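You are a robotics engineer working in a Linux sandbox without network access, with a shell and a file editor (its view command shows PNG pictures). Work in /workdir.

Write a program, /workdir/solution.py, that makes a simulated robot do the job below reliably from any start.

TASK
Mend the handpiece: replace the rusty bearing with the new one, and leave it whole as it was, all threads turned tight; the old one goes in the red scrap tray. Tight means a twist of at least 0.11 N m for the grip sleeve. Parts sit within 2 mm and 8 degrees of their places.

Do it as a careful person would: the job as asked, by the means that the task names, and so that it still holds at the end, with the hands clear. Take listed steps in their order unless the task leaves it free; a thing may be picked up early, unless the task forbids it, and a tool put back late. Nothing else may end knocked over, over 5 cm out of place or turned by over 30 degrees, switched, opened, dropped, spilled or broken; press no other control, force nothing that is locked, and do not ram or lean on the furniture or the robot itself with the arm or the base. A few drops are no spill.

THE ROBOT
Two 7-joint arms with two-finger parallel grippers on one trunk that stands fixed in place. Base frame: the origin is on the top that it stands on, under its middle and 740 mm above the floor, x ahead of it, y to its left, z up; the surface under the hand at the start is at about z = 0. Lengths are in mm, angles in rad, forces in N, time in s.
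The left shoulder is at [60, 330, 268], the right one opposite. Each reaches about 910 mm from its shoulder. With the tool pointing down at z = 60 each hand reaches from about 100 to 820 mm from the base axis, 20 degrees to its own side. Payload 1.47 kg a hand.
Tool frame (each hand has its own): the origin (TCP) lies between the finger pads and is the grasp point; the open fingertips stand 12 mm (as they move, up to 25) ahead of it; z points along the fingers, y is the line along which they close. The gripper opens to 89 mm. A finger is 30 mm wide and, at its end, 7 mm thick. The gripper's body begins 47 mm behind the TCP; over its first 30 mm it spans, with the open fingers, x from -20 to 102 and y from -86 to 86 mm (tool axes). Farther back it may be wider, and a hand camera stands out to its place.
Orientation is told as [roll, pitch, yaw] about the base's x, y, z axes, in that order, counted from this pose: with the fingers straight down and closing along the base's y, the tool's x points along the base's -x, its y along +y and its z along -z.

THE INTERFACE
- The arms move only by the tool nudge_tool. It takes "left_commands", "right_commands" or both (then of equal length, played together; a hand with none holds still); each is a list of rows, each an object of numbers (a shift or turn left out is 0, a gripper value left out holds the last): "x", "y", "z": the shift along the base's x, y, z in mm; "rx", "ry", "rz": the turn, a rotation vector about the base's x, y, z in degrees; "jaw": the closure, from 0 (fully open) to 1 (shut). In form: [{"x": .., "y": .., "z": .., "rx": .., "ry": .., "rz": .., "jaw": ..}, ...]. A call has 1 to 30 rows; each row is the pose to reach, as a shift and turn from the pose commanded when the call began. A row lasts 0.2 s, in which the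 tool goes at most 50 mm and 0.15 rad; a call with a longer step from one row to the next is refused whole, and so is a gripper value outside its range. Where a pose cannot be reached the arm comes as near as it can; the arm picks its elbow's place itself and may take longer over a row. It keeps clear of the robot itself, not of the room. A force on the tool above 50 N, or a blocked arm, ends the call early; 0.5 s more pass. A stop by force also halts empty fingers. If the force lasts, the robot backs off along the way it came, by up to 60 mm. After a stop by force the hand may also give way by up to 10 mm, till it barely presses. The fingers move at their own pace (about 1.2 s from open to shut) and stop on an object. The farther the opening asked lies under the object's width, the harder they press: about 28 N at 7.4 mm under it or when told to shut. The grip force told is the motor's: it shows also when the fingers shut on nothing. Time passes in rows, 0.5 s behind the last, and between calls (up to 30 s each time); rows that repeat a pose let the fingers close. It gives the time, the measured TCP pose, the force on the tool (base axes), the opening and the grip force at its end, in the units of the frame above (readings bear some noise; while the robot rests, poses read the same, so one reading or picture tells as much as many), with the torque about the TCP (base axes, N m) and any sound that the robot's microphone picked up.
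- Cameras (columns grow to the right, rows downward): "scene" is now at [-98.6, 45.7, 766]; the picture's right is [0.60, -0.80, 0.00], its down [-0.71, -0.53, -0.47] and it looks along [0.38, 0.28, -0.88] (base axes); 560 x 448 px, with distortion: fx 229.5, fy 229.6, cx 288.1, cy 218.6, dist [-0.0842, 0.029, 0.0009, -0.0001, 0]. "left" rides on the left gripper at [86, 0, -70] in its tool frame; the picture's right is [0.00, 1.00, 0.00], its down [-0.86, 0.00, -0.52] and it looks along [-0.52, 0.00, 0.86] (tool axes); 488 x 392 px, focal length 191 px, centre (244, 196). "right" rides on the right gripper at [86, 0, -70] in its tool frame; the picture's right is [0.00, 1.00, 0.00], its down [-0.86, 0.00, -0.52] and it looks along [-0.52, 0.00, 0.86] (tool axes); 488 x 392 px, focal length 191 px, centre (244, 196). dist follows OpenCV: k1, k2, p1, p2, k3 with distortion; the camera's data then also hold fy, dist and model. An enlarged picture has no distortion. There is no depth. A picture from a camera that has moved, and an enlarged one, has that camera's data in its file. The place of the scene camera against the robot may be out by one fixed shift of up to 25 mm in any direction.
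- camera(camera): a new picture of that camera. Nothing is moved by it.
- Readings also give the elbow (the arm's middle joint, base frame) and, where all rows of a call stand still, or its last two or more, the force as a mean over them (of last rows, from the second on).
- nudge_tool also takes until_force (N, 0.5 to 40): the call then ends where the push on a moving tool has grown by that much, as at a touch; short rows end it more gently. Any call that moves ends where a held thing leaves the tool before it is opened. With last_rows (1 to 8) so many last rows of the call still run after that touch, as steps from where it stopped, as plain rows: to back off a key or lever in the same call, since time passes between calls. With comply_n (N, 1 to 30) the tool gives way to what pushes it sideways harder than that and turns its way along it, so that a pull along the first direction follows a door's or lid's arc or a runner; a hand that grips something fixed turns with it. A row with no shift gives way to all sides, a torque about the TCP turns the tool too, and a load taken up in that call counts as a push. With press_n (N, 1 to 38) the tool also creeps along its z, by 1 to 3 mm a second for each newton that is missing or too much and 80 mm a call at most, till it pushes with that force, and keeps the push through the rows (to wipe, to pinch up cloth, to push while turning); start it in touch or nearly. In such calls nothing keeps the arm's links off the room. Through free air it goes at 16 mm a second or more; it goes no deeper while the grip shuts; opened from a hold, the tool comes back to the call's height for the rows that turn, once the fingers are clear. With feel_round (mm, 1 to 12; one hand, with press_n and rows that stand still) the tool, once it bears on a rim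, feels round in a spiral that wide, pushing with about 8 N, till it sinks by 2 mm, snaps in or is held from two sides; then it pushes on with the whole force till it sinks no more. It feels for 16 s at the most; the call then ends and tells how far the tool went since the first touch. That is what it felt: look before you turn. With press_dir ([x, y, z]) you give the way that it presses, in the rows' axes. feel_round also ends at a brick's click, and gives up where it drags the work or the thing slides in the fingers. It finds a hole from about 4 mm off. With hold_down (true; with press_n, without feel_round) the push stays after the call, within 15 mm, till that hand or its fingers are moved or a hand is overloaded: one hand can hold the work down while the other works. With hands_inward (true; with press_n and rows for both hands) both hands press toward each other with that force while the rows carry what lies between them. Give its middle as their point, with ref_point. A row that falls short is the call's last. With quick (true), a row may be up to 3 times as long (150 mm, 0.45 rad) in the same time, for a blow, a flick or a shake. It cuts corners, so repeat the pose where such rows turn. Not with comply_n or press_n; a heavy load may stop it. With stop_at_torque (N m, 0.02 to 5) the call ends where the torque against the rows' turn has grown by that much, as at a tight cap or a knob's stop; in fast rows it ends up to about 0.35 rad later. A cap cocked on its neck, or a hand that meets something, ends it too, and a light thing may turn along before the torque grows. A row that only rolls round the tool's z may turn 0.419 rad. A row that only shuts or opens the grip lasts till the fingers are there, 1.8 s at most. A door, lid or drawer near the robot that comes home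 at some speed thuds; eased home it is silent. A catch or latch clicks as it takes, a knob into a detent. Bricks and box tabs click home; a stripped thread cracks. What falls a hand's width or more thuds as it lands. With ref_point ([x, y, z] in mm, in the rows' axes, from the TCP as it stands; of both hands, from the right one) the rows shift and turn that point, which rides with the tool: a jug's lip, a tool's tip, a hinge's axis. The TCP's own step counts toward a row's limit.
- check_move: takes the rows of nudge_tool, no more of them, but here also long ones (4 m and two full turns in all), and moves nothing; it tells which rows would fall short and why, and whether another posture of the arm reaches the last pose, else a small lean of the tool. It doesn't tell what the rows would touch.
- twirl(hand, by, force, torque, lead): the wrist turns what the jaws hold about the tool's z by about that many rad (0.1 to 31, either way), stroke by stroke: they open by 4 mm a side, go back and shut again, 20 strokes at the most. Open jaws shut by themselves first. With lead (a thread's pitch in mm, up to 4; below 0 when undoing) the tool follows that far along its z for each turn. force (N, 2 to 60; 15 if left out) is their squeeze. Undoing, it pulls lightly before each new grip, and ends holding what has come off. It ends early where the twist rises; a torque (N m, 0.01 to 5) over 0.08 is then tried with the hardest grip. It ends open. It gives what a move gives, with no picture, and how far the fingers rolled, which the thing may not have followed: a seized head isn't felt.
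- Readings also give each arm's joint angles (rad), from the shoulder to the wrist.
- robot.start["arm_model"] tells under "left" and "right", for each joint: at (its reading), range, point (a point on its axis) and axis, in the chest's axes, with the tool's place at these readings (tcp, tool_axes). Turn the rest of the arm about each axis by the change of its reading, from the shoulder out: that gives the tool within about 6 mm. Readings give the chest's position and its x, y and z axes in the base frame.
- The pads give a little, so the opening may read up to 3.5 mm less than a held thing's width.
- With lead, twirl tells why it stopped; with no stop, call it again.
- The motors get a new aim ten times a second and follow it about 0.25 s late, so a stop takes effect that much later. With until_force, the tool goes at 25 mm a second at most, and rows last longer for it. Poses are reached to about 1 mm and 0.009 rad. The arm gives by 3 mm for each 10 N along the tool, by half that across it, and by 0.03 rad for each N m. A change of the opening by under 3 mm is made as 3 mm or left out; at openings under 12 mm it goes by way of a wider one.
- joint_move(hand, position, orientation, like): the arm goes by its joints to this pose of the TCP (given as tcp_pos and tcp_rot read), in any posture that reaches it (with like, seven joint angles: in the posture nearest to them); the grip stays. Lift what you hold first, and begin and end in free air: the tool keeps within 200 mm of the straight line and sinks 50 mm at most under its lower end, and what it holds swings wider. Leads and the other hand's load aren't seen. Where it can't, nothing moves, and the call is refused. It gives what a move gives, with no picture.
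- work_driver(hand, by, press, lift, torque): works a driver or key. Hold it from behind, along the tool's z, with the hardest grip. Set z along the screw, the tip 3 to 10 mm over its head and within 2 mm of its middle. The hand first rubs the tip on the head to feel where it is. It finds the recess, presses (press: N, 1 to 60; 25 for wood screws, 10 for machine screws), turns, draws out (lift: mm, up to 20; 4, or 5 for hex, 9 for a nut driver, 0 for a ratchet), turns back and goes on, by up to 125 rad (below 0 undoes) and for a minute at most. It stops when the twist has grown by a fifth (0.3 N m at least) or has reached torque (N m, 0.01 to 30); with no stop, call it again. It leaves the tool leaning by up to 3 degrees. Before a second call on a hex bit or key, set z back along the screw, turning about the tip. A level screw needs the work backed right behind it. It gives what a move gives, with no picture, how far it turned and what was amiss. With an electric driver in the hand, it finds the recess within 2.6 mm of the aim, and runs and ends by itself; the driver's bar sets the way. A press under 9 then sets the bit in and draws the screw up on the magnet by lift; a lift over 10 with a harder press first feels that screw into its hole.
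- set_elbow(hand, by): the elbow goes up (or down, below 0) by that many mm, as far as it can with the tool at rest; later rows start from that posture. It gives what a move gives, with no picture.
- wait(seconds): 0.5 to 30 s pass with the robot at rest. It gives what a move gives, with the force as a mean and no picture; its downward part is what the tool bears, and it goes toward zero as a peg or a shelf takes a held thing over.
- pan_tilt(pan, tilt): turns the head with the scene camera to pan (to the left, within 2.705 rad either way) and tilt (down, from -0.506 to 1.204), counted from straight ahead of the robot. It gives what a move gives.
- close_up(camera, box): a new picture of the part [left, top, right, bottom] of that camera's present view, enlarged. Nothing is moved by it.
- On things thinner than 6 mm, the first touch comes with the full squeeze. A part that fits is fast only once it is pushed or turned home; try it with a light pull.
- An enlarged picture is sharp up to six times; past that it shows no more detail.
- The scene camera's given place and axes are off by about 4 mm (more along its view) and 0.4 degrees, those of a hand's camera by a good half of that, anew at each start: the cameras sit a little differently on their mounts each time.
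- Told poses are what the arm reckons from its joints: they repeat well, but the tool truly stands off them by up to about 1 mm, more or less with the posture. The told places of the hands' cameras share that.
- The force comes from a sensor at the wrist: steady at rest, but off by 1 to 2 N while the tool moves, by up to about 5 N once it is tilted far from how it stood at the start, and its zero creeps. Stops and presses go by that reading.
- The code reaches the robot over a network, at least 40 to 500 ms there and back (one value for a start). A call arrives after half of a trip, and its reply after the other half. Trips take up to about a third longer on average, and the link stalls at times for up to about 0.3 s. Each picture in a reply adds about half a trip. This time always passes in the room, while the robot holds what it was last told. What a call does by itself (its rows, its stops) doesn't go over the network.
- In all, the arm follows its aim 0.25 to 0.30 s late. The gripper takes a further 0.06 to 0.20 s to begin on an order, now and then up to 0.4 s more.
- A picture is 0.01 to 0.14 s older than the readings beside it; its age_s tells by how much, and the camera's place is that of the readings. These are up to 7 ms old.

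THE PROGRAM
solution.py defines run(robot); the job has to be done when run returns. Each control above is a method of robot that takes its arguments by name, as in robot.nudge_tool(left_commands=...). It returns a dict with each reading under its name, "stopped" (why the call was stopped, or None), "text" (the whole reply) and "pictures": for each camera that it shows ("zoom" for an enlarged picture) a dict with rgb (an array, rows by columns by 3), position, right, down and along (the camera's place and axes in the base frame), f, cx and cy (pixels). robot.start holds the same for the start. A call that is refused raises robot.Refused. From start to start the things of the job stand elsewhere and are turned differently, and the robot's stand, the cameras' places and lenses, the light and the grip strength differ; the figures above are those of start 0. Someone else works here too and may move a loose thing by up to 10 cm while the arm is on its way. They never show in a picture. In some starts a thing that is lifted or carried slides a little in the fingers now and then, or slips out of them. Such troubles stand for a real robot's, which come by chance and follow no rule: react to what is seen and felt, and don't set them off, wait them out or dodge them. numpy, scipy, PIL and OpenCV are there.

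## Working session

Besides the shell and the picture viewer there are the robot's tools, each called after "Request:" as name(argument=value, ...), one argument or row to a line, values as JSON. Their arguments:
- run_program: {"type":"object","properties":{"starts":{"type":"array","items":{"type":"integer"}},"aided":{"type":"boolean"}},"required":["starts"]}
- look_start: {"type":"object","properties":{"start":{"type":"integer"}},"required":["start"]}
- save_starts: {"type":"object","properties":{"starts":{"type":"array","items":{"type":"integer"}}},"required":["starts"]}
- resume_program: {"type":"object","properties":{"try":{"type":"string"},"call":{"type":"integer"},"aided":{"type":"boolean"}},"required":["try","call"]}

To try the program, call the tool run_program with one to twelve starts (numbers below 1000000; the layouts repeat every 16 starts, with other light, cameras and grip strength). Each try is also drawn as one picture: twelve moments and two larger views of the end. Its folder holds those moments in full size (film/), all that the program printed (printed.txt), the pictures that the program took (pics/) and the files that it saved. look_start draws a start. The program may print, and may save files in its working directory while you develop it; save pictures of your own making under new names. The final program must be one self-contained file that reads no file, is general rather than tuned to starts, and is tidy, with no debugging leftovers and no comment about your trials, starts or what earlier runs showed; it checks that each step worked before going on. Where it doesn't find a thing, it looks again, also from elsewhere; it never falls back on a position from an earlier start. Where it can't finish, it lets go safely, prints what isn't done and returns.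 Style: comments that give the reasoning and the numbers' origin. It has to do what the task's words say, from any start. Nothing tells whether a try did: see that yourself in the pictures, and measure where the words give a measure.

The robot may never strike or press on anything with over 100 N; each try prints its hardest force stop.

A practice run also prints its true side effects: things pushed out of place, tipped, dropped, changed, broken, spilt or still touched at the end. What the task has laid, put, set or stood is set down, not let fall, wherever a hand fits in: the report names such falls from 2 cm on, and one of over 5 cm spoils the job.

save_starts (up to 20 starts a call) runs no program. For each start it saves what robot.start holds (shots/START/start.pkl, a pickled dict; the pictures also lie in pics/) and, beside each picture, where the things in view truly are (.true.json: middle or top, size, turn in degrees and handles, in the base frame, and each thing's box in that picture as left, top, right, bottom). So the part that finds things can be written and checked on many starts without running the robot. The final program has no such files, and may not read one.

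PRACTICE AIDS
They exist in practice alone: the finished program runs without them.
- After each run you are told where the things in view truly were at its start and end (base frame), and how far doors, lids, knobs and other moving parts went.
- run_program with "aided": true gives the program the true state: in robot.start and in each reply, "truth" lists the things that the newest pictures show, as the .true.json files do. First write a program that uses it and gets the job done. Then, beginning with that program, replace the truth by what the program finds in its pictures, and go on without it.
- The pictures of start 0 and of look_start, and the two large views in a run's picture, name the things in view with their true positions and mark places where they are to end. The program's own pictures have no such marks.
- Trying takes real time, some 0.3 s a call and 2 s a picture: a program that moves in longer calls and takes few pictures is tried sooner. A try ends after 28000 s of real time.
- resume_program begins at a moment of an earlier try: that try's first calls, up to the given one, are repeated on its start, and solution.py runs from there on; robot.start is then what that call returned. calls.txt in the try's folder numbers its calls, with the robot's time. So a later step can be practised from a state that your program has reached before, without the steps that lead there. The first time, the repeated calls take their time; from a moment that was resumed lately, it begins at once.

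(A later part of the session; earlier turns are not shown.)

Request:
run_program(
  starts=[92,93,94,95,96,97,98,99,100,101,102,103],
  aided=false,
)

```text
start 92: the program ran to its end; ended at 957 s after 498 calls; force stops 0; side effects: none; picture: runs/058_start92/film.png
truly, at the start (base frame, mm): trimming bur middle [265.0, 172.0, 169.0], turned -90.0 degrees; grip sleeve middle [265.0, 172.0, 118.0], turned -90.0 degrees; dust cap middle [265.0, 172.0, 156.0], turned -90.0 degrees; scrap top [265.0, 59.0, 4.0], turned -90.0 degrees; red scrap tray middle [265.0, 59.0, 10.0], turned -90.0 degrees; yellow lower cast middle [249.0, -57.0, 17.0], turned -90.0 degrees
truly, at the end (base frame, mm): trimming bur middle [265.0, 172.0, 169.0], turned -104.0 degrees; grip sleeve middle [265.0, 172.0, 118.0], turned -9.0 degrees; dust cap middle [265.0, 172.0, 156.0], turned 116.0 degrees; scrap top [265.0, 59.0, 4.0], turned -90.0 degrees; red scrap tray middle [265.0, 59.0, 10.0], turned -90.0 degrees; parts board middle [374.0, 222.0, 13.0], turned -85.0 degrees; handpiece leaflet middle [584.0, 172.0, 133.0], turned -90.0 degrees
Done: the new bearing is in, the handpiece is whole and tight, the old bearing is in the tray.

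start 93: the program ran to its end; ended at 881 s after 400 calls; force stops 0; side effects: none; picture: runs/058_start93/film.png
truly, at the start (base frame, mm): trimming bur middle [265.0, 222.0, 169.0], turned -90.0 degrees; grip sleeve middle [265.0, 222.0, 118.0], turned -90.0 degrees; dust cap middle [265.0, 222.0, 156.0], turned -90.0 degrees; scrap top [351.0, 201.0, 4.0], turned -133.0 degrees; parts board middle [310.0, 336.0, 13.0], turned -105.0 degrees; yellow lower cast middle [249.0, -7.0, 17.0], turned -90.0 degrees; red scrap tray middle [351.0, 201.0, 10.0], turned -133.0 degrees
truly, at the end (base frame, mm): new bearing middle [132.0, 106.0, 3.0], turned -99.0 degrees; trimming bur middle [329.0, 332.0, 36.0], turned -65.0 degrees; grip sleeve middle [398.0, 107.0, 32.0], turned -97.0 degrees; dust cap middle [178.0, 76.0, 5.0], turned 5.0 degrees; scrap top [351.0, 201.0, 4.0], turned -133.0 degrees; yellow lower cast middle [249.0, -7.0, 17.0], turned -90.0 degrees
Stopped: the new bearing did not meet its ground. Not done: fit the new bearing; fit the collar; fit the grip sleeve; fit the dust cap; fit the bur.
While getting clear: the new bearing did not meet its ground

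start 94: the program ran to its end; ended at 892 s after 451 calls; force stops 0; side effects: none; picture: runs/058_start94/film.png
truly, at the start (base frame, mm): new bearing middle [234.0, 321.0, 21.0], turned -109.0 degrees; trimming bur middle [265.0, 172.0, 169.0], turned -90.0 degrees; grip sleeve middle [265.0, 172.0, 118.0], turned -90.0 degrees; dust cap middle [265.0, 172.0, 156.0], turned -90.0 degrees; scrap top [199.0, 114.0, 4.0], turned -81.0 degrees; parts board middle [241.0, 295.0, 13.0], turned -109.0 degrees; yellow lower cast middle [249.0, -57.0, 17.0], turned -90.0 degrees
truly, at the end (base frame, mm): new bearing middle [265.0, 172.0, 127.0], turned -146.0 degrees; trimming bur middle [265.0, 172.0, 169.0], turned -105.0 degrees; grip sleeve middle [265.0, 172.0, 118.0], turned -84.0 degrees; dust cap middle [265.0, 172.0, 156.0], turned -89.0 degrees; scrap top [199.0, 114.0, 4.0], turned -81.0 degrees; red scrap tray middle [199.0, 114.0, 10.0], turned -81.0 degrees; parts board middle [242.0, 294.0, 13.0], turned -109.0 degrees; handpiece leaflet middle [584.0, 172.0, 133.0], turned -90.0 degrees
Done: the new bearing is in, the handpiece is whole and tight, the old bearing is in the tray.

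start 95: the program ran to its end; ended at 982 s after 457 calls; force stops 0; side effects: none; picture: runs/058_start95/film.png
truly, at the start (base frame, mm): new bearing middle [191.0, 319.0, 21.0], turned -93.0 degrees; trimming bur middle [265.0, 172.0, 169.0], turned -90.0 degrees; grip sleeve middle [265.0, 172.0, 118.0], turned -90.0 degrees; dust cap middle [265.0, 172.0, 156.0], turned -90.0 degrees; scrap top [351.0, 194.0, 4.0], turned -9.0 degrees; yellow lower cast middle [249.0, -57.0, 17.0], turned -90.0 degrees; parts board middle [206.0, 296.0, 13.0], turned -93.0 degrees; red scrap tray middle [351.0, 194.0, 10.0], turned -9.0 degrees; handpiece leaflet middle [584.0, 172.0, 133.0], turned -90.0 degrees; upper articulator frame middle [403.0, -100.0, 10.0], turned -90.0 degrees
truly, at the end (base frame, mm): new bearing middle [265.0, 172.0, 127.0], turned -111.0 degrees; trimming bur middle [265.0, 172.0, 169.0], turned -102.0 degrees; grip sleeve middle [265.0, 172.0, 118.0], turned -89.0 degrees; dust cap middle [265.0, 172.0, 156.0], turned -89.0 degrees; scrap top [351.0, 194.0, 4.0], turned -9.0 degrees; red scrap tray middle [351.0, 194.0, 10.0], turned -9.0 degrees; parts board middle [206.0, 296.0, 13.0], turned -93.0 degrees; handpiece leaflet middle [584.0, 172.0, 133.0], turned -90.0 degrees; yellow lower cast middle [249.0, -57.0, 17.0], turned -90.0 degrees
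Done: the new bearing is in, the handpiece is whole and tight, the old bearing is in the tray.

start 96: the program ran to its end; ended at 968 s after 473 calls; force stops 0; side effects: none; picture: runs/058_start96/film.png
truly, at the start (base frame, mm): new bearing middle [158.0, 237.0, 21.0], turned -82.0 degrees; grip sleeve middle [265.0, 172.0, 118.0], turned -90.0 degrees; dust cap middle [265.0, 172.0, 156.0], turned -90.0 degrees; scrap top [225.0, 88.0, 4.0], turned -18.0 degrees
truly, at the end (base frame, mm): trimming bur middle [265.0, 172.0, 169.0], turned -16.0 degrees; grip sleeve middle [265.0, 172.0, 118.0], turned -87.0 degrees; dust cap middle [265.0, 172.0, 156.0], turned -88.0 degrees; scrap top [225.0, 88.0, 4.0], turned -18.0 degrees; red scrap tray middle [225.0, 88.0, 10.0], turned -18.0 degrees; parts board middle [177.0, 218.0, 13.0], turned -81.0 degrees; handpiece leaflet middle [584.0, 172.0, 133.0], turned -90.0 degrees
Done: the new bearing is in, the handpiece is whole and tight, the old bearing is in the tray.

start 97: the program ran to its end; ended at 960 s after 514 calls; force stops 0; side effects: none; picture: runs/058_start97/film.png
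truly, at the start (base frame, mm): new bearing middle [214.0, 293.0, 21.0], turned -110.0 degrees; trimming bur middle [265.0, 172.0, 169.0], turned -90.0 degrees; grip sleeve middle [265.0, 172.0, 118.0], turned -90.0 degrees; dust cap middle [265.0, 172.0, 156.0], turned -90.0 degrees; scrap top [187.0, 152.0, 4.0], turned -180.0 degrees; yellow lower cast middle [249.0, -57.0, 17.0], turned -90.0 degrees; red scrap tray middle [187.0, 152.0, 10.0], turned -180.0 degrees; handpiece leaflet middle [586.0, 171.0, 133.0], turned -90.0 degrees; upper articulator frame middle [403.0, -100.0, 10.0], turned -90.0 degrees
truly, at the end (base frame, mm): new bearing middle [265.0, 172.0, 127.0], turned -146.0 degrees; trimming bur middle [265.0, 172.0, 169.0], turned -104.0 degrees; grip sleeve middle [265.0, 172.0, 118.0], turned -83.0 degrees; dust cap middle [265.0, 172.0, 156.0], turned 69.0 degrees; rusty bearing middle [190.0, 154.0, 7.0], turned 133.0 degrees; scrap top [187.0, 152.0, 4.0], turned -180.0 degrees; red scrap tray middle [187.0, 152.0, 10.0], turned -180.0 degrees; parts board middle [221.0, 266.0, 13.0], turned -111.0 degrees; handpiece leaflet middle [586.0, 171.0, 133.0], turned -90.0 degrees
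Done: the new bearing is in, the handpiece is whole and tight, the old bearing is in the tray.

start 98: the program ran to its end; ended at 1189 s after 515 calls; force stops 0; side effects: none; picture: runs/058_start98/film.png
truly, at the start (base frame, mm): grip sleeve middle [265.0, 172.0, 118.0], turned -90.0 degrees; dust cap middle [265.0, 172.0, 156.0], turned -90.0 degrees; scrap top [350.0, 180.0, 4.0], turned -91.0 degrees
truly, at the end (base frame, mm): trimming bur middle [265.0, 172.0, 169.0], turned -105.0 degrees; grip sleeve middle [265.0, 172.0, 118.0], turned -81.0 degrees; dust cap middle [265.0, 172.0, 156.0], turned -88.0 degrees; scrap top [350.0, 180.0, 4.0], turned -91.0 degrees; red scrap tray middle [350.0, 180.0, 10.0], turned -91.0 degrees; parts board middle [312.0, 312.0, 13.0], turned -75.0 degrees; handpiece leaflet middle [584.0, 172.0, 133.0], turned -90.0 degrees
Done: the new bearing is in, the handpiece is whole and tight, the old bearing is in the tray.

start 99: the program ran to its end; ended at 916 s after 442 calls; force stops 0; side effects: none; picture: runs/058_start99/film.png
truly, at the start (base frame, mm): new bearing middle [284.0, 269.0, 21.0], turned -53.0 degrees; trimming bur middle [265.0, 172.0, 169.0], turned -90.0 degrees; grip sleeve middle [265.0, 172.0, 118.0], turned -90.0 degrees; dust cap middle [265.0, 172.0, 156.0], turned -90.0 degrees; scrap top [196.0, 107.0, 4.0], turned 47.0 degrees; handpiece leaflet middle [584.0, 172.0, 133.0], turned -90.0 degrees; upper articulator frame middle [403.0, -100.0, 10.0], turned -90.0 degrees; yellow lower cast middle [249.0, -57.0, 17.0], turned -90.0 degrees; black mounting plate middle [250.0, -152.0, 7.0], turned -90.0 degrees; red scrap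 tray middle [196.0, 107.0, 10.0], turned 47.0 degrees
truly, at the end (base frame, mm): new bearing middle [265.0, 172.0, 127.0], turned -111.0 degrees; trimming bur middle [265.0, 172.0, 169.0], turned -95.0 degrees; grip sleeve middle [265.0, 172.0, 118.0], turned 126.0 degrees; dust cap middle [265.0, 172.0, 156.0], turned -88.0 degrees; scrap top [197.0, 107.0, 4.0], turned 47.0 degrees; red scrap tray middle [197.0, 107.0, 10.0], turned 47.0 degrees; parts board middle [310.0, 261.0, 13.0], turned -53.0 degrees; handpiece leaflet middle [584.0, 172.0, 133.0], turned -90.0 degrees
Done: the new bearing is in, the handpiece is whole and tight, the old bearing is in the tray.

start 100: the program ran to its end; ended at 971 s after 445 calls; force stops 0; side effects: none; picture: runs/058_start100/film.png
truly, at the start (base frame, mm): new bearing middle [302.0, 488.0, 21.0], turned -104.0 degrees; trimming bur middle [215.0, 422.0, 169.0], turned -90.0 degrees; grip sleeve middle [215.0, 422.0, 118.0], turned -90.0 degrees; dust cap middle [215.0, 422.0, 156.0], turned -90.0 degrees; scrap top [106.0, 592.0, 4.0], turned 3.0 degrees; lower articulator frame middle [250.0, -20.0, 14.0], turned -90.0 degrees; red post middle [364.0, -136.0, 50.0], turned -90.0 degrees; cross bar middle [385.0, -20.0, 4.0], turned -90.0 degrees; articulator leaflet middle [579.0, -20.0, 133.0], turned -90.0 degrees; red scrap tray middle [106.0, 592.0, 10.0], turned 3.0 degrees; upper articulator frame middle [353.0, 150.0, 10.0], turned -90.0 degrees; black mounting plate middle [200.0, 98.0, 7.0], turned -90.0 degrees; pin table middle [316.0, -136.0, 15.0], turned -90.0 degrees; yellow lower cast middle [199.0, 193.0, 17.0], turned -90.0 degrees
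truly, at the end (base frame, mm): trimming bur middle [215.0, 422.0, 169.0], turned -85.0 degrees; grip sleeve middle [215.0, 422.0, 118.0], turned -89.0 degrees; dust cap middle [215.0, 422.0, 156.0], turned -95.0 degrees; scrap top [106.0, 592.0, 4.0], turned 3.0 degrees; parts board middle [312.0, 462.0, 13.0], turned -104.0 degrees; red scrap tray middle [106.0, 592.0, 10.0], turned 3.0 degrees; handpiece leaflet middle [534.0, 422.0, 133.0], turned -90.0 degrees; flask clamp middle [245.0, -685.0, 103.0], turned -90.0 degrees
Done: the new bearing is in, the handpiece is whole and tight, the old bearing is in the tray.

start 101: the program ran to its end; ended at 961 s after 473 calls; force stops 0; side effects: none; picture: runs/058_start101/film.png
truly, at the start (base frame, mm): trimming bur middle [265.0, 172.0, 169.0], turned -90.0 degrees; grip sleeve middle [265.0, 172.0, 118.0], turned -90.0 degrees; dust cap middle [265.0, 172.0, 156.0], turned -90.0 degrees; scrap top [339.0, 105.0, 4.0], turned -142.0 degrees; parts board middle [341.0, 295.0, 13.0], turned -75.0 degrees
truly, at the end (base frame, mm): trimming bur middle [265.0, 172.0, 169.0], turned -103.0 degrees; grip sleeve middle [265.0, 172.0, 118.0], turned -78.0 degrees; dust cap middle [265.0, 172.0, 156.0], turned 105.0 degrees; scrap top [339.0, 105.0, 4.0], turned -142.0 degrees; red scrap tray middle [339.0, 105.0, 10.0], turned -142.0 degrees; parts board middle [341.0, 295.0, 13.0], turned -75.0 degrees
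Done: the new bearing is in, the handpiece is whole and tight, the old bearing is in the tray.

start 102: the program ran to its end; ended at 1052 s after 574 calls; force stops 0; side effects: none; picture: runs/058_start102/film.png
truly, at the start (base frame, mm): trimming bur middle [265.0, 172.0, 169.0], turned -90.0 degrees; grip sleeve middle [265.0, 172.0, 118.0], turned -90.0 degrees; dust cap middle [265.0, 172.0, 156.0], turned -90.0 degrees; scrap top [214.0, 93.0, 4.0], turned 42.0 degrees; yellow lower cast middle [249.0, -57.0, 17.0], turned -90.0 degrees; red scrap tray middle [214.0, 93.0, 10.0], turned 42.0 degrees
truly, at the end (base frame, mm): trimming bur middle [265.0, 172.0, 169.0], turned -72.0 degrees; grip sleeve middle [265.0, 172.0, 118.0], turned -22.0 degrees; dust cap middle [265.0, 172.0, 156.0], turned 35.0 degrees; scrap top [214.0, 93.0, 4.0], turned 42.0 degrees; parts board middle [335.0, 231.0, 13.0], turned -69.0 degrees; red scrap tray middle [214.0, 93.0, 10.0], turned 42.0 degrees
Done: the new bearing is in, the handpiece is whole and tight, the old bearing is in the tray.

start 103: the program ran to its end; ended at 1078 s after 466 calls; force stops 0; side effects: none; picture: runs/058_start103/film.png
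truly, at the start (base frame, mm): trimming bur middle [265.0, 172.0, 169.0], turned -90.0 degrees; grip sleeve middle [265.0, 172.0, 118.0], turned -90.0 degrees; dust cap middle [265.0, 172.0, 156.0], turned -90.0 degrees; scrap top [233.0, 79.0, 4.0], turned -176.0 degrees; yellow lower cast middle [249.0, -57.0, 17.0], turned -90.0 degrees; red scrap tray middle [233.0, 79.0, 10.0], turned -176.0 degrees; parts board middle [405.0, 163.0, 13.0], turned -128.0 degrees; upper articulator frame middle [403.0, -100.0, 10.0], turned -90.0 degrees; black mounting plate middle [250.0, -152.0, 7.0], turned -90.0 degrees; handpiece leaflet middle [597.0, 174.0, 133.0], turned -90.0 degrees
truly, at the end (base frame, mm): trimming bur middle [265.0, 172.0, 169.0], turned 162.0 degrees; grip sleeve middle [265.0, 172.0, 118.0], turned -94.0 degrees; dust cap middle [265.0, 172.0, 156.0], turned -18.0 degrees; scrap top [233.0, 79.0, 4.0], turned -176.0 degrees; red scrap tray middle [233.0, 79.0, 10.0], turned -176.0 degrees; parts board middle [404.0, 163.0, 13.0], turned -128.0 degrees
Done: the new bearing is in, the handpiece is whole and tight, the old bearing is in the tray.
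```

```bash
cd /workdir && ls runs/058_start93 && cat runs/058_start93/printed.txt && wc -l runs/058_start93/calls.txt && sed -n 200,402p runs/058_start93/calls.txt | cut -c1-220
```

```text
calls.txt
film
film.png
pics
printed.txt
solution.py
Stopped: the new bearing did not meet its ground. Not done: fit the new bearing; fit the collar; fit the grip sleeve; fit the dust cap; fit the bur.
While getting clear: the new bearing did not meet its ground
400 runs/058_start93/calls.txt
200 434.9 s nudge_tool
201 436.1 s nudge_tool
202 437.9 s nudge_tool
203 441.2 s nudge_tool
204 441.6 s close_up
205 443.5 s nudge_tool
206 444.8 s nudge_tool
207 446.2 s nudge_tool
208 447.6 s nudge_tool
209 453.6 s nudge_tool
210 454.8 s nudge_tool
211 456.3 s nudge_tool
212 458.9 s nudge_tool
213 463.1 s nudge_tool
214 464.2 s nudge_tool
215 465.6 s nudge_tool
216 466.0 s close_up
217 467.0 s close_up
218 468.6 s nudge_tool
219 470.0 s nudge_tool
220 475.4 s nudge_tool
221 477.1 s nudge_tool
222 479.5 s nudge_tool
223 482.6 s nudge_tool
224 485.8 s nudge_tool
225 488.9 s nudge_tool
226 492.1 s nudge_tool
227 495.2 s nudge_tool
228 498.4 s nudge_tool
229 501.5 s nudge_tool
230 504.7 s nudge_tool
231 506.8 s nudge_tool
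232 508.4 s nudge_tool
233 508.8 s close_up
234 510.4 s nudge_tool
235 511.8 s nudge_tool
236 513.1 s nudge_tool
237 514.5 s nudge_tool
238 516.2 s nudge_tool
239 518.6 s nudge_tool
240 521.7 s nudge_tool
241 524.8 s nudge_tool
242 528.0 s nudge_tool
243 531.1 s nudge_tool
244 534.3 s nudge_tool
245 537.4 s nudge_tool
246 539.6 s nudge_tool
247 540.9 s nudge_tool
248 541.3 s close_up
249 543.0 s nudge_tool
250 544.4 s nudge_tool
251 545.7 s nudge_tool
252 547.1 s nudge_tool
253 548.8 s nudge_tool
254 551.2 s nudge_tool
255 554.3 s nudge_tool
256 557.5 s nudge_tool
257 560.6 s nudge_tool
258 562.8 s nudge_tool
259 564.0 s nudge_tool
260 565.8 s nudge_tool
261 567.4 s nudge_tool
262 568.7 s nudge_tool
263 569.1 s close_up
264 570.5 s nudge_tool
265 572.5 s nudge_tool
266 576.0 s nudge_tool
267 576.4 s close_up
268 578.3 s nudge_tool
269 583.2 s nudge_tool
270 584.3 s nudge_tool
271 585.9 s nudge_tool
272 587.2 s nudge_tool
273 587.6 s close_up
274 590.7 s nudge_tool
275 592.9 s nudge_tool
276 594.2 s nudge_tool
277 594.6 s close_up
278 595.3 s close_up
279 599.4 s nudge_tool
280 600.5 s nudge_tool
281 602.5 s nudge_tool
282 605.6 s nudge_tool
283 606.0 s close_up
284 607.7 s nudge_tool
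285 609.1 s nudge_tool
286 610.4 s nudge_tool
287 611.8 s nudge_tool
288 614.3 s nudge_tool
289 616.1 s nudge_tool
290 618.8 s nudge_tool
291 620.8 s nudge_tool
292 622.9 s nudge_tool
293 624.2 s nudge_tool
294 624.6 s close_up
295 626.5 s nudge_tool
296 626.9 s close_up
297 629.0 s nudge_tool
298 632.7 s nudge_tool
299 634.6 s nudge_tool
300 637.2 s nudge_tool
301 639.8 s nudge_tool
302 641.5 s nudge_tool
303 643.9 s nudge_tool
304 647.0 s nudge_tool
305 650.2 s nudge_tool
306 653.4 s nudge_tool
307 656.5 s nudge_tool
308 659.7 s nudge_tool
309 662.8 s nudge_tool
310 666.0 s nudge_tool
311 669.1 s nudge_tool
312 672.2 s nudge_tool
313 675.4 s nudge_tool
314 678.5 s nudge_tool
315 681.7 s nudge_tool
316 684.8 s nudge_tool
317 688.0 s nudge_tool
318 691.1 s nudge_tool
319 694.3 s nudge_tool
320 696.5 s nudge_tool
321 698.2 s nudge_tool
322 701.0 s nudge_tool
323 702.4 s nudge_tool
324 702.8 s close_up
325 704.6 s nudge_tool
326 705.8 s nudge_tool
327 707.5 s nudge_tool
328 711.2 s nudge_tool
329 711.6 s close_up
330 713.5 s nudge_tool
331 718.5 s nudge_tool
332 721.1 s nudge_tool
333 723.7 s nudge_tool
334 725.1 s nudge_tool
335 725.5 s close_up
336 729.1 s nudge_tool
337 730.3 s nudge_tool
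338 732.0 s nudge_tool
339 735.1 s nudge_tool
340 735.6 s close_up
341 737.4 s nudge_tool
342 738.8 s nudge_tool
343 740.1 s nudge_tool
344 741.5 s nudge_tool
345 748.0 s nudge_tool
346 750.6 s nudge_tool
347 754.0 s nudge_tool
348 755.4 s nudge_tool
349 755.8 s close_up
350 759.0 s nudge_tool
351 760.2 s nudge_tool
352 761.9 s nudge_tool
353 765.1 s nudge_tool
354 765.5 s close_up
355 767.4 s nudge_tool
356 774.4 s nudge_tool
357 775.9 s nudge_tool
358 778.5 s nudge_tool
359 782.9 s nudge_tool
360 784.3 s nudge_tool
361 784.7 s close_up
362 786.5 s nudge_tool
363 787.7 s nudge_tool
364 789.4 s nudge_tool
365 792.6 s nudge_tool
366 793.0 s close_up
367 795.0 s nudge_tool
368 801.4 s nudge_tool
369 804.0 s nudge_tool
370 809.0 s nudge_tool
371 810.3 s nudge_tool
372 810.7 s close_up
373 812.6 s nudge_tool
374 813.7 s nudge_tool
375 815.5 s nudge_tool
376 818.6 s nudge_tool
377 819.0 s close_up
378 821.1 s nudge_tool
379 827.7 s nudge_tool
380 830.1 s nudge_tool
381 832.9 s nudge_tool
382 834.2 s nudge_tool
383 834.6 s close_up
384 836.0 s nudge_tool
385 837.2 s nudge_tool
386 838.9 s nudge_tool
387 842.1 s nudge_tool
388 842.5 s close_up
389 844.5 s nudge_tool
390 845.9 s nudge_tool
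391 847.2 s nudge_tool
392 848.6 s nudge_tool
393 855.5 s nudge_tool
394 858.7 s nudge_tool
395 861.0 s nudge_tool
396 868.0 s nudge_tool
397 874.1 s nudge_tool
398 875.7 s nudge_tool
399 878.2 s nudge_tool
400 880.3 s nudge_tool
```

View /workdir/runs/058_start93/film.png

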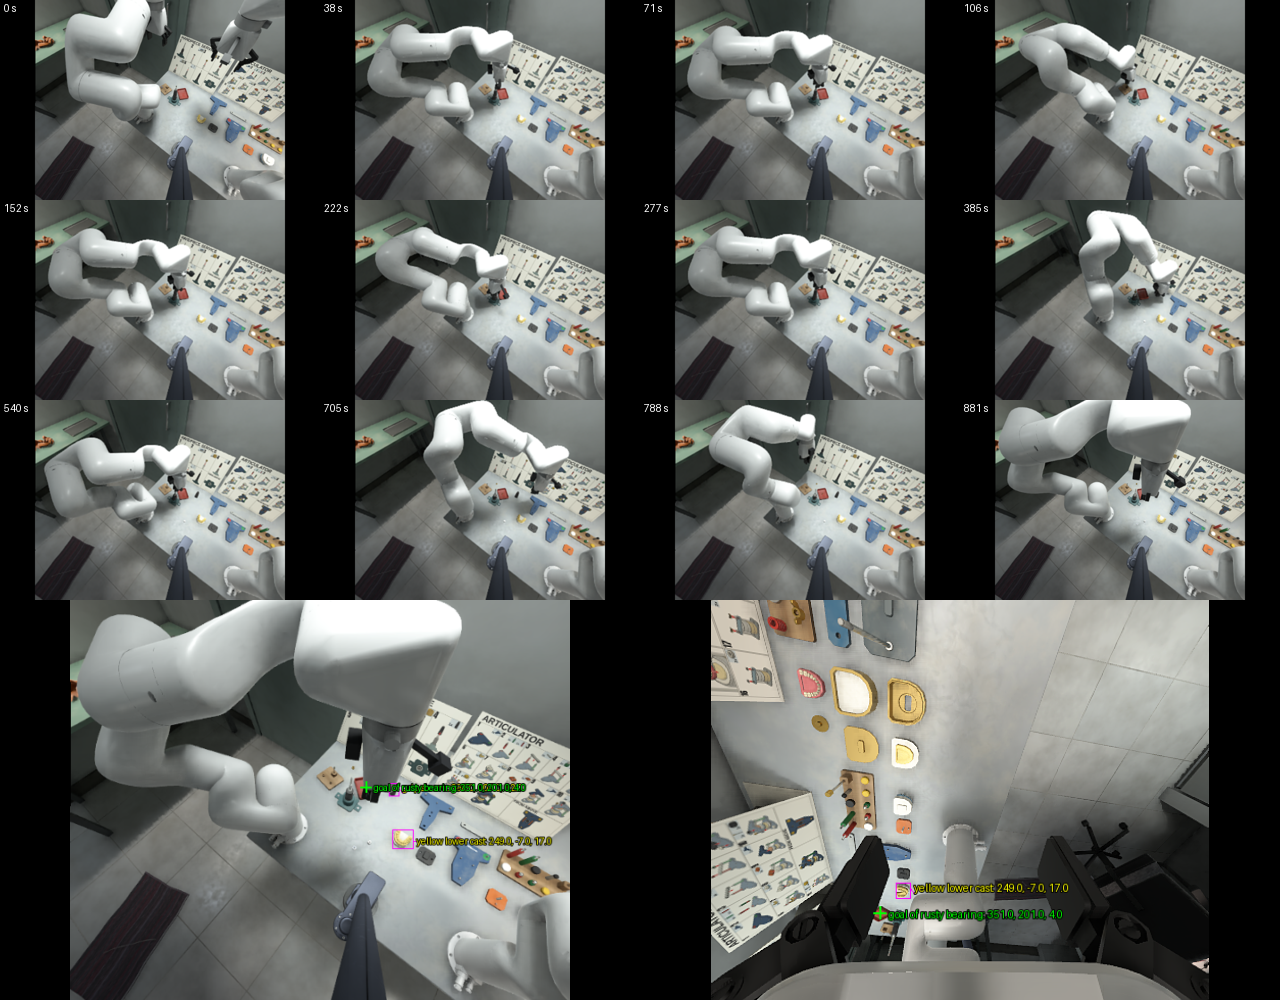

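```bash
cd /workdir && cat dev/pics.py; cat dev/from.sh; cat dev/build.sh; cat dev/sync.py; ./py dev/pics.py 058_start93 270 345 0.6; ls runs/058_start93/pics | tail -50
```

```text
"""pics.py RUN from to [scale]: the program's own pictures of an unlogged run, by count of close_ups/call numbers"""
import sys, glob, cv2, numpy as np, json
from lib import sheet
run, a, b = sys.argv[1], int(sys.argv[2]), int(sys.argv[3]); sc = float(sys.argv[4]) if len(sys.argv) > 4 else 0.75
d = '/workdir/runs/' + run
calls = [int(l.split()[0]) for l in open(d + '/calls.txt') if 'close_up' in l]
files = sorted(glob.glob(d + '/pics/*_zoom.png'))
ims = []
for c, f in zip(calls, files):
    if a <= c <= b:
        im = cv2.imread(f); im = np.clip(255 * (im / max(np.percentile(im, 99), 1)) ** 0.7, 0, 255).astype(np.uint8)
        im = cv2.resize(im, None, fx=sc, fy=sc, interpolation=cv2.INTER_AREA); cv2.putText(im, 'c%d' % c, (2, 14), 0, 0.5, (0, 255, 255)); ims.append(im)
print(len(calls), len(files)); sheet(ims)
#!/bin/sh
# from.sh RUN NN [extra]: build solution.py to resume at state NN of RUN; prints the call number
cd /workdir; r=$1; n=$2; shift 2; echo "_FROM='/workdir/runs/$r/state_$n.pkl'" > /tmp/from.py; dev/build.sh /tmp/from.py "$@"; grep "#### state ${n#0} " runs/$r/log.txt
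#!/bin/sh
# build.sh [extra files]: solution.py = src + dev hooks + extra
cd /workdir; cat src/[a-z]_*.py dev/footer.py "$@" dev/tail.py > solution.py; python3 -m pyflakes solution.py 2>/dev/null | grep -v redefin; python3 -m py_compile solution.py
_jis = Job.__init__
def _jis2(self, robot):
    _jis(self, robot); self.arm.read(robot.start); self.arm.forget_aim()
Job.__init__ = _jis2
56 56
244_zoom.json
244_zoom.png
257_zoom.json
257_zoom.png
258_zoom.json
258_zoom.png
275_zoom.json
275_zoom.png
292_zoom.json
292_zoom.png
308_zoom.json
308_zoom.png
312_zoom.json
312_zoom.png
318_zoom.json
318_zoom.png
322_zoom.json
322_zoom.png
323_zoom.json
323_zoom.png
329_zoom.json
329_zoom.png
340_zoom.json
340_zoom.png
342_zoom.json
342_zoom.png
372_zoom.json
372_zoom.png
378_zoom.json
378_zoom.png
384_zoom.json
384_zoom.png
389_zoom.json
389_zoom.png
399_zoom.json
399_zoom.png
404_zoom.json
404_zoom.png
411_zoom.json
411_zoom.png
417_zoom.json
417_zoom.png
423_zoom.json
423_zoom.png
428_zoom.json
428_zoom.png
435_zoom.json
435_zoom.png
440_zoom.json
440_zoom.png
```

View /workdir/pics/m.png

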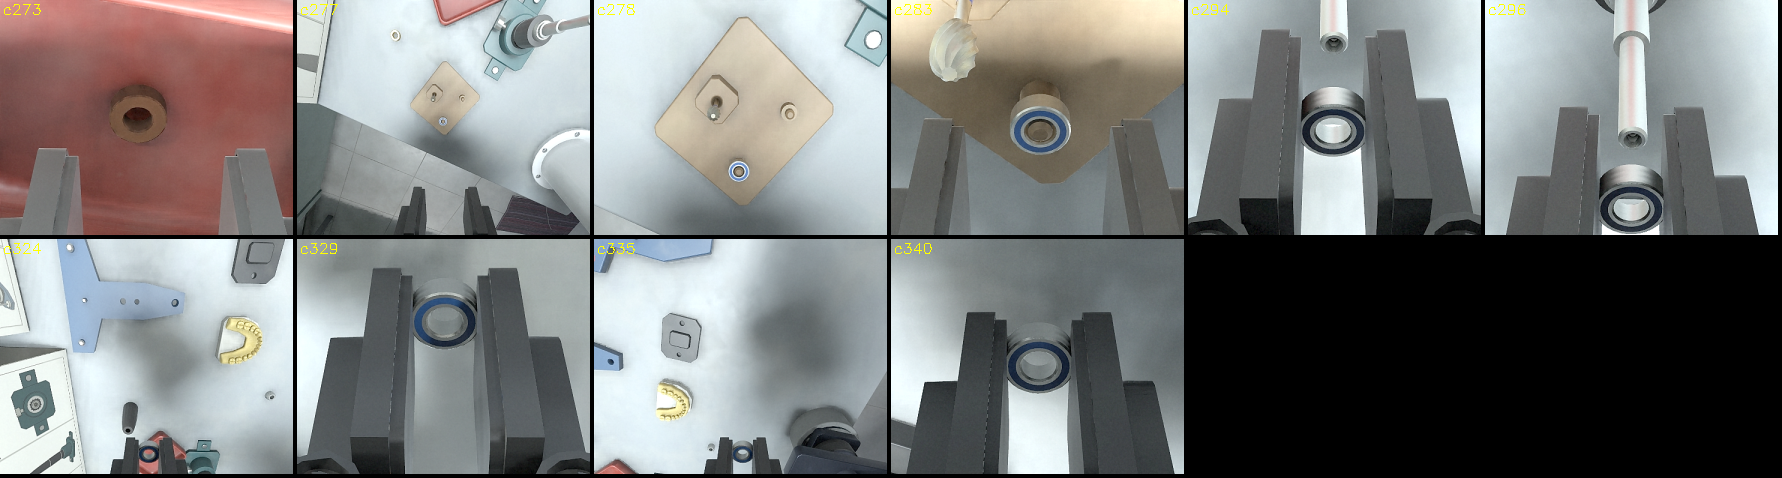

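```bash
cd /workdir && cat dev/footer.py dev/tail.py | head -150; dev/build.sh; wc -l solution.py
```

```text
# ---- development hooks ----
import pickle as _pk, time as _tm
_n = [0]
_log = open('log.txt', 'w')
def LOG(*a):
    _log.write(' '.join(str(np.round(x, 2).tolist()) if isinstance(x, (np.ndarray, float, np.floating)) else str(x) for x in a) + '\n'); _log.flush()
_vinit = View.__init__
def _vi(self, picture, arm):
    _vinit(self, picture, arm)
    _n[0] += 1; self.id = _n[0]
    d = {k: picture[k] for k in ('position', 'right', 'down', 'along', 'f', 'cx', 'cy')}
    d.update(png=cv2.imencode('.png', np.asarray(picture['rgb'], np.uint8))[1], pose=(arm.tcp, arm.tool), w=arm.opening, mount=arm.mount.copy(), lens=(arm.lens, arm.lens_axes))
    _pk.dump(d, open('v%03d.pkl' % _n[0], 'wb'))
    LOG('view', _n[0])
View.__init__ = _vi
_read = Arm.read
def _rd(self, reply):
    _read(self, reply)
    txt = [l for l in reply.get('text', '').split('\n') if l.strip() and 'joints allow' not in l and 'force on the tool changed' not in l and not l.startswith(('time_s', 'left_', 'right_', 'chest', 'head pan'))]
    if not reply.get('pictures'):
        LOG('  %s t%.0f c%d' % (self.side[0], reply['time_s'], _calls[0]), self.tcp, 'b%.0f' % math.degrees(math.atan2(self.tool[1, 0], self.tool[0, 0])), 'tilt', (1000*self.tool[:2, 2]).round(), 'F', self.force, 'q137', np.array(self.joints)[[0, 2, 6]].round(1), 'w', self.opening, ' | '.join(txt)[:400])
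    return reply
Arm.read = _rd
_truth = {}
def _tr(reply):
    out = []
    for t in reply.get('truth') or []:
        v = (tuple(t.get('centre', t.get('top', ()))), t.get('tilt'))
        if t['name'] == 'grip sleeve' and _truth.get('turn') != t.get('yaw'): _truth['turn'] = t.get('yaw'); LOG('   TURN', {k: x for k, x in t.items() if k not in ('box', 'name')})
        if _truth.get(t['name']) != v: out.append('%s %s tilt %s' % (t['name'], list(map(int, v[0])), v[1]))
        _truth[t['name']] = v
    if out: LOG('   TRUE', '; '.join(out))
class _Spy:
    def __init__(s, r): s._r = r; s.n = 0; _tr(r.start)
    def __getattr__(s, k):
        f = getattr(s._r, k)
        if not callable(f) or k == 'Refused': return f
        def g(**kw):
            rep = f(**kw); s.n += 1; _calls[0] = s.n; _tr(rep); return rep
        return g
_calls = [0]
_fit = fit; _refine = refine; _depth = [0]; _fits = []
def _keep(views, pieces, pose):
    names = {id(v): k for k, v in globals().items() if isinstance(v, (Turned, Slab))}
    _fits.append(([getattr(v, 'id', 0) for v in views], [(names.get(id(s)), o) for s, o in pieces], pose.origin.copy(), pose.axes.copy(), pose.match))
    _pk.dump(_fits, open('fits.pkl', 'wb'))
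def fit(view, pieces, pose, span):
    _depth[0] += 1
    try: r = _fit(view, pieces, pose, span)
    finally: _depth[0] -= 1
    _keep([view], pieces, r); return r
def refine(views, pieces, *a, **k):
    r = _refine(views, pieces, *a, **k)
    if not _depth[0]: _keep(views, pieces, r[0])
    return r

_PARTS = {p.name: p for p in (BUR, CAP, SLEEVE, COLLAR, OLD, NEW)}
class _P(_pk.Pickler):
    def persistent_id(s, o):
        if isinstance(o, Part): return ('part', o.name)
        if isinstance(o, _Spy): return ('robot',)
        if isinstance(o, (Pose, Plan, Arm)): return ('obj', type(o).__name__, id(o), {k: v for k, v in o.__dict__.items() if k != 'reply'})
def KEEP(job, steps):
    with open('state_%02d.pkl' % len(steps), 'wb') as f: _P(f).dump(job.__dict__)
    LOG('#### state', len(steps), 'call', _calls[0], steps[0][0])
_FROM = None
def RESUME(job, steps):
    return steps if _FROM is None else steps[-int(_FROM[-6:-4]):]
_jinit = Job.__init__
def _ji(self, robot):
    if _FROM is None: return _jinit(self, robot)
    made = {}
    class U(_pk.Unpickler):
        def persistent_load(s, p):
            if p[0] == 'part': return _PARTS[p[1]]
            if p[0] == 'robot': return robot
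            if p[2] not in made:
                o = made[p[2]] = object.__new__(globals()[p[1]]); o.__dict__.update(p[3])
            return made[p[2]]
    self.__dict__.update(U(open(_FROM, 'rb')).load())
    self.arm.reply = {'stopped': None, 'text': ''}
Job.__init__ = _ji
_ji2 = Job.__init__
def _ji3(self, robot):
    _ji2(self, robot)
    if _FROM and 'back' not in self.__dict__: self.back = self.axis[0] + 214; self.lost_at = None
    for a in self.arms: a.__dict__.setdefault('holding', 0.0)
Job.__init__ = _ji3
_ji8 = Job.__init__
def _ji9(self, robot):
    _ji8(self, robot)
    self.__dict__.setdefault('barred', []); self.__dict__.setdefault('laying', None); self.__dict__.setdefault('tray_tries', 2)
    for a in self.arms: a.__dict__.setdefault('spare', 5.0)
    for p in (self.stand, self.board, self.tray):
        if p is not None: p.__dict__.setdefault('frame', p.axes); p.__dict__.setdefault('tilt', 0.0)
Job.__init__ = _ji9

_run = run
def run(robot):
    import traceback
    try: _run(_Spy(robot))
    except Exception as e:
        LOG(traceback.format_exc()); print('EXC', repr(e)[:200])
1845 solution.py
```

Request:
run_program(
  starts=[93],
  aided=true,
)

```text
start 93: the program ran to its end; ended at 1525 s after 671 calls; force stops 0; side effects: none; picture: runs/059_start93/film.png
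truly, at the start (base frame, mm): trimming bur middle [265.0, 222.0, 169.0], turned -90.0 degrees; grip sleeve middle [265.0, 222.0, 118.0], turned -90.0 degrees; dust cap middle [265.0, 222.0, 156.0], turned -90.0 degrees; scrap top [351.0, 201.0, 4.0], turned -133.0 degrees; parts board middle [310.0, 336.0, 13.0], turned -105.0 degrees; yellow lower cast middle [249.0, -7.0, 17.0], turned -90.0 degrees; red scrap tray middle [351.0, 201.0, 10.0], turned -133.0 degrees
truly, at the end (base frame, mm): trimming bur middle [265.0, 222.0, 169.0], turned -94.0 degrees; grip sleeve middle [265.0, 222.0, 118.0], turned -108.0 degrees; dust cap middle [265.0, 222.0, 156.0], turned -174.0 degrees; scrap top [351.0, 201.0, 4.0], turned -133.0 degrees; red scrap tray middle [351.0, 201.0, 10.0], turned -133.0 degrees; parts board middle [310.0, 337.0, 13.0], turned -104.0 degrees; handpiece leaflet middle [584.0, 222.0, 133.0], turned -90.0 degrees
Done: the new bearing is in, the handpiece is whole and tight, the old bearing is in the tray.
```

```bash
cd /workdir && grep -n "####\|TROUBLE\|rouble" runs/059_start93/log.txt | cut -c1-200; cat dev/lg.sh
```

```text
3:#### state 12 call 0 find the handpiece, the parts board and the scrap tray
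17:#### state 11 call 6 measure the camera
45:#### state 10 call 29 take off the bur
103:#### state 9 call 56 take off the dust cap
211:TROUBLE the part has left the fingers
344:TROUBLE the part has left the fingers
463:#### state 8 call 308 take off the grip sleeve
541:#### state 7 call 352 take off the collar
593:#### state 6 call 379 take off the rusty bearing
700:#### state 5 call 437 fit the new bearing
792:#### state 4 call 490 fit the collar
843:#### state 3 call 521 fit the grip sleeve
936:#### state 2 call 579 fit the dust cap
1011:#### state 1 call 631 fit the bur
#!/bin/sh
# lg.sh run [width] [T]: the log without plain moves (T: with truth)
grep -v '^  [lr] t.*w [0-9.]* $' /workdir/runs/$1/log.txt | grep -v "^   TRUE${3:+XX}" | grep -v '^  File\|^    \|^Traceback' | awk '/^view/{v=$2; next} {print (/^  /?"":"v" v " ") $0}' | cut -c1-${2:-300}
```

```bash
cd /workdir && cat > solution.py <<'EOF'
def run(robot):
    s = robot.start
    for k in ('time_s', 'stopped', 'left_tcp_pos', 'left_tcp_rot', 'left_force', 'left_opening', 'left_grasp_force', 'left_wrist_torque', 'heard'):
        print(k, s.get(k))
    print([l for l in s.get('text', '').split('\n') if l.strip() and not l.startswith(('time_s', 'left_', 'right_', 'chest', 'head pan'))])
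    r = robot.close_up(camera='left', box=[194, 190, 294, 270])
    print([t for t in r.get('truth', []) if 'bearing' in t['name']])
EOF
```

```text
(no output)
```

Request:
resume_program(
  try="058_start93",
  call=298,
  aided=true,
)

```text
start 93: the program ran to its end; ended at 633 s after 1 calls; force stops 0; side effects: hp bearing is still touched; picture: runs/060_start93/film.png
truly, at the start (base frame, mm): trimming bur middle [265.0, 222.0, 169.0], turned -90.0 degrees; grip sleeve middle [265.0, 222.0, 118.0], turned -90.0 degrees; dust cap middle [265.0, 222.0, 156.0], turned -90.0 degrees; scrap top [351.0, 201.0, 4.0], turned -133.0 degrees; parts board middle [310.0, 336.0, 13.0], turned -105.0 degrees; yellow lower cast middle [249.0, -7.0, 17.0], turned -90.0 degrees; red scrap tray middle [351.0, 201.0, 10.0], turned -133.0 degrees
truly, at the end (base frame, mm): new bearing middle [265.0, 222.0, 162.0], turned -69.0 degrees; trimming bur middle [329.0, 332.0, 36.0], turned -65.0 degrees; grip sleeve middle [398.0, 107.0, 32.0], turned -97.0 degrees; dust cap middle [178.0, 76.0, 5.0], turned 5.0 degrees; scrap top [351.0, 201.0, 4.0], turned -133.0 degrees; red scrap tray middle [351.0, 201.0, 10.0], turned -133.0 degrees; parts board middle [310.0, 337.0, 13.0], turned -104.0 degrees; yellow lower cast middle [249.0, -7.0, 17.0], turned -90.0 degrees; handpiece leaflet middle [584.0, 222.0, 133.0], turned -90.0 degrees; upper articulator frame middle [403.0, -50.0, 10.0], turned -90.0 degrees; black mounting plate middle [250.0, -102.0, 7.0], turned -90.0 degrees
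time_s 632.7
stopped stopped in row 14 (left hand): the force on the tool changed by as much as was asked; the commanded pose now lies on the row's line, as far along as the tool got
left_tcp_pos [265.5, 222.0, 179.0]
left_tcp_rot [-0.004, 0.004, 2.658]
left_force [0.2, -0.4, 0.8]
left_opening 12.5
left_grasp_force 28.0
left_wrist_torque [0.05, 0.01, 0.0]
heard None
["left joints allow a turn about the tool's z of: [4.189, -3.316]", "stopped in row 14 (left hand): the force on the tool changed by as much as was asked; the commanded pose now lies on the row's line, as far along as the tool got"]
[{'name': 'new bearing', 'centre': [265.0, 222.0, 162.0], 'size': [13.0, 12.0, 5.0], 'yaw': -69.0, 'tilt': 0, 'foot_top_z': [160.0, 165.0]}]
```

Request:
resume_program(
  try="058_start93",
  call=320,
  aided=true,
)

```text
start 93: the program ran to its end; ended at 697 s after 1 calls; force stops 0; side effects: hp bearing is still touched; picture: runs/061_start93/film.png
truly, at the start (base frame, mm): trimming bur middle [265.0, 222.0, 169.0], turned -90.0 degrees; grip sleeve middle [265.0, 222.0, 118.0], turned -90.0 degrees; dust cap middle [265.0, 222.0, 156.0], turned -90.0 degrees; scrap top [351.0, 201.0, 4.0], turned -133.0 degrees; parts board middle [310.0, 336.0, 13.0], turned -105.0 degrees; yellow lower cast middle [249.0, -7.0, 17.0], turned -90.0 degrees; red scrap tray middle [351.0, 201.0, 10.0], turned -133.0 degrees
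truly, at the end (base frame, mm): new bearing middle [265.0, 222.0, 127.0], turned -67.0 degrees; brass collar middle [407.0, 293.0, 4.0], turned 157.0 degrees; trimming bur middle [329.0, 332.0, 36.0], turned -65.0 degrees; grip sleeve middle [398.0, 107.0, 32.0], turned -97.0 degrees; dust cap middle [178.0, 76.0, 5.0], turned 5.0 degrees; rusty bearing middle [353.0, 203.0, 7.0], turned -102.0 degrees; scrap top [351.0, 201.0, 4.0], turned -133.0 degrees; red scrap tray middle [351.0, 201.0, 10.0], turned -133.0 degrees; parts board middle [310.0, 337.0, 13.0], turned -104.0 degrees; yellow lower cast middle [249.0, -7.0, 17.0], turned -90.0 degrees; handpiece leaflet middle [584.0, 222.0, 133.0], turned -90.0 degrees; upper articulator frame middle [403.0, -50.0, 10.0], turned -90.0 degrees; black mounting plate middle [250.0, -102.0, 7.0], turned -90.0 degrees
time_s 696.5
stopped None
left_tcp_pos [264.7, 222.4, 139.5]
left_tcp_rot [-0.002, 0.004, 2.66]
left_force [-1.1, -1.0, 4.6]
left_opening 12.5
left_grasp_force 28.0
left_wrist_torque [-0.02, -0.06, -0.01]
heard None
["left joints allow a turn about the tool's z of: [4.014, -3.84]"]
[{'name': 'new bearing', 'centre': [265.0, 222.0, 127.0], 'size': [13.0, 12.0, 5.0], 'yaw': -67.0, 'tilt': 0, 'foot_top_z': [124.0, 129.0]}, {'name': 'rusty bearing', 'centre': [353.0, 203.0, 7.0], 'size': [13.0, 12.0, 5.0], 'yaw': -102.0, 'tilt': 0, 'foot_top_z': [4.0, 9.0]}]
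```

Request:
resume_program(
  try="058_start93",
  call=331,
  aided=true,
)

```text
start 93: the program ran to its end; ended at 719 s after 1 calls; force stops 0; side effects: hp bearing is still touched; picture: runs/062_start93/film.png
truly, at the start (base frame, mm): trimming bur middle [265.0, 222.0, 169.0], turned -90.0 degrees; grip sleeve middle [265.0, 222.0, 118.0], turned -90.0 degrees; dust cap middle [265.0, 222.0, 156.0], turned -90.0 degrees; scrap top [351.0, 201.0, 4.0], turned -133.0 degrees; parts board middle [310.0, 336.0, 13.0], turned -105.0 degrees; yellow lower cast middle [249.0, -7.0, 17.0], turned -90.0 degrees; red scrap tray middle [351.0, 201.0, 10.0], turned -133.0 degrees
truly, at the end (base frame, mm): new bearing middle [376.0, 16.0, 3.0], turned -107.0 degrees; brass collar middle [407.0, 293.0, 4.0], turned 157.0 degrees; trimming bur middle [329.0, 332.0, 36.0], turned -65.0 degrees; grip sleeve middle [398.0, 107.0, 32.0], turned -97.0 degrees; dust cap middle [178.0, 76.0, 5.0], turned 5.0 degrees; rusty bearing middle [353.0, 203.0, 7.0], turned -102.0 degrees; scrap top [351.0, 201.0, 4.0], turned -133.0 degrees; upper articulator frame middle [403.0, -50.0, 10.0], turned -90.0 degrees; yellow lower cast middle [249.0, -7.0, 17.0], turned -90.0 degrees; black mounting plate middle [250.0, -102.0, 7.0], turned -90.0 degrees; red scrap tray middle [351.0, 201.0, 10.0], turned -133.0 degrees; lower articulator frame middle [300.0, -220.0, 14.0], turned -90.0 degrees; cross bar middle [435.0, -220.0, 4.0], turned -90.0 degrees; handpiece leaflet middle [584.0, 222.0, 133.0], turned -90.0 degrees; parts board middle [310.0, 337.0, 13.0], turned -104.0 degrees; articulator leaflet middle [629.0, -220.0, 133.0], turned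 -90.0 degrees
time_s 718.5
stopped None
left_tcp_pos [374.4, 21.4, 25.3]
left_tcp_rot [0.0, 0.002, 1.906]
left_force [0.1, -0.1, 0.3]
left_opening 12.5
left_grasp_force 28.0
left_wrist_torque [0.04, 0.03, 0.0]
heard None
["left joints allow a turn about the tool's z of: [3.316, -4.189]"]
[{'name': 'new bearing', 'centre': [376.0, 16.0, 3.0], 'size': [13.0, 12.0, 5.0], 'yaw': -107.0, 'tilt': 3, 'foot_top_z': [0.0, 6.0]}, {'name': 'rusty bearing', 'centre': [353.0, 203.0, 7.0], 'size': [13.0, 12.0, 5.0], 'yaw': -102.0, 'tilt': 0, 'foot_top_z': [4.0, 9.0]}]
```

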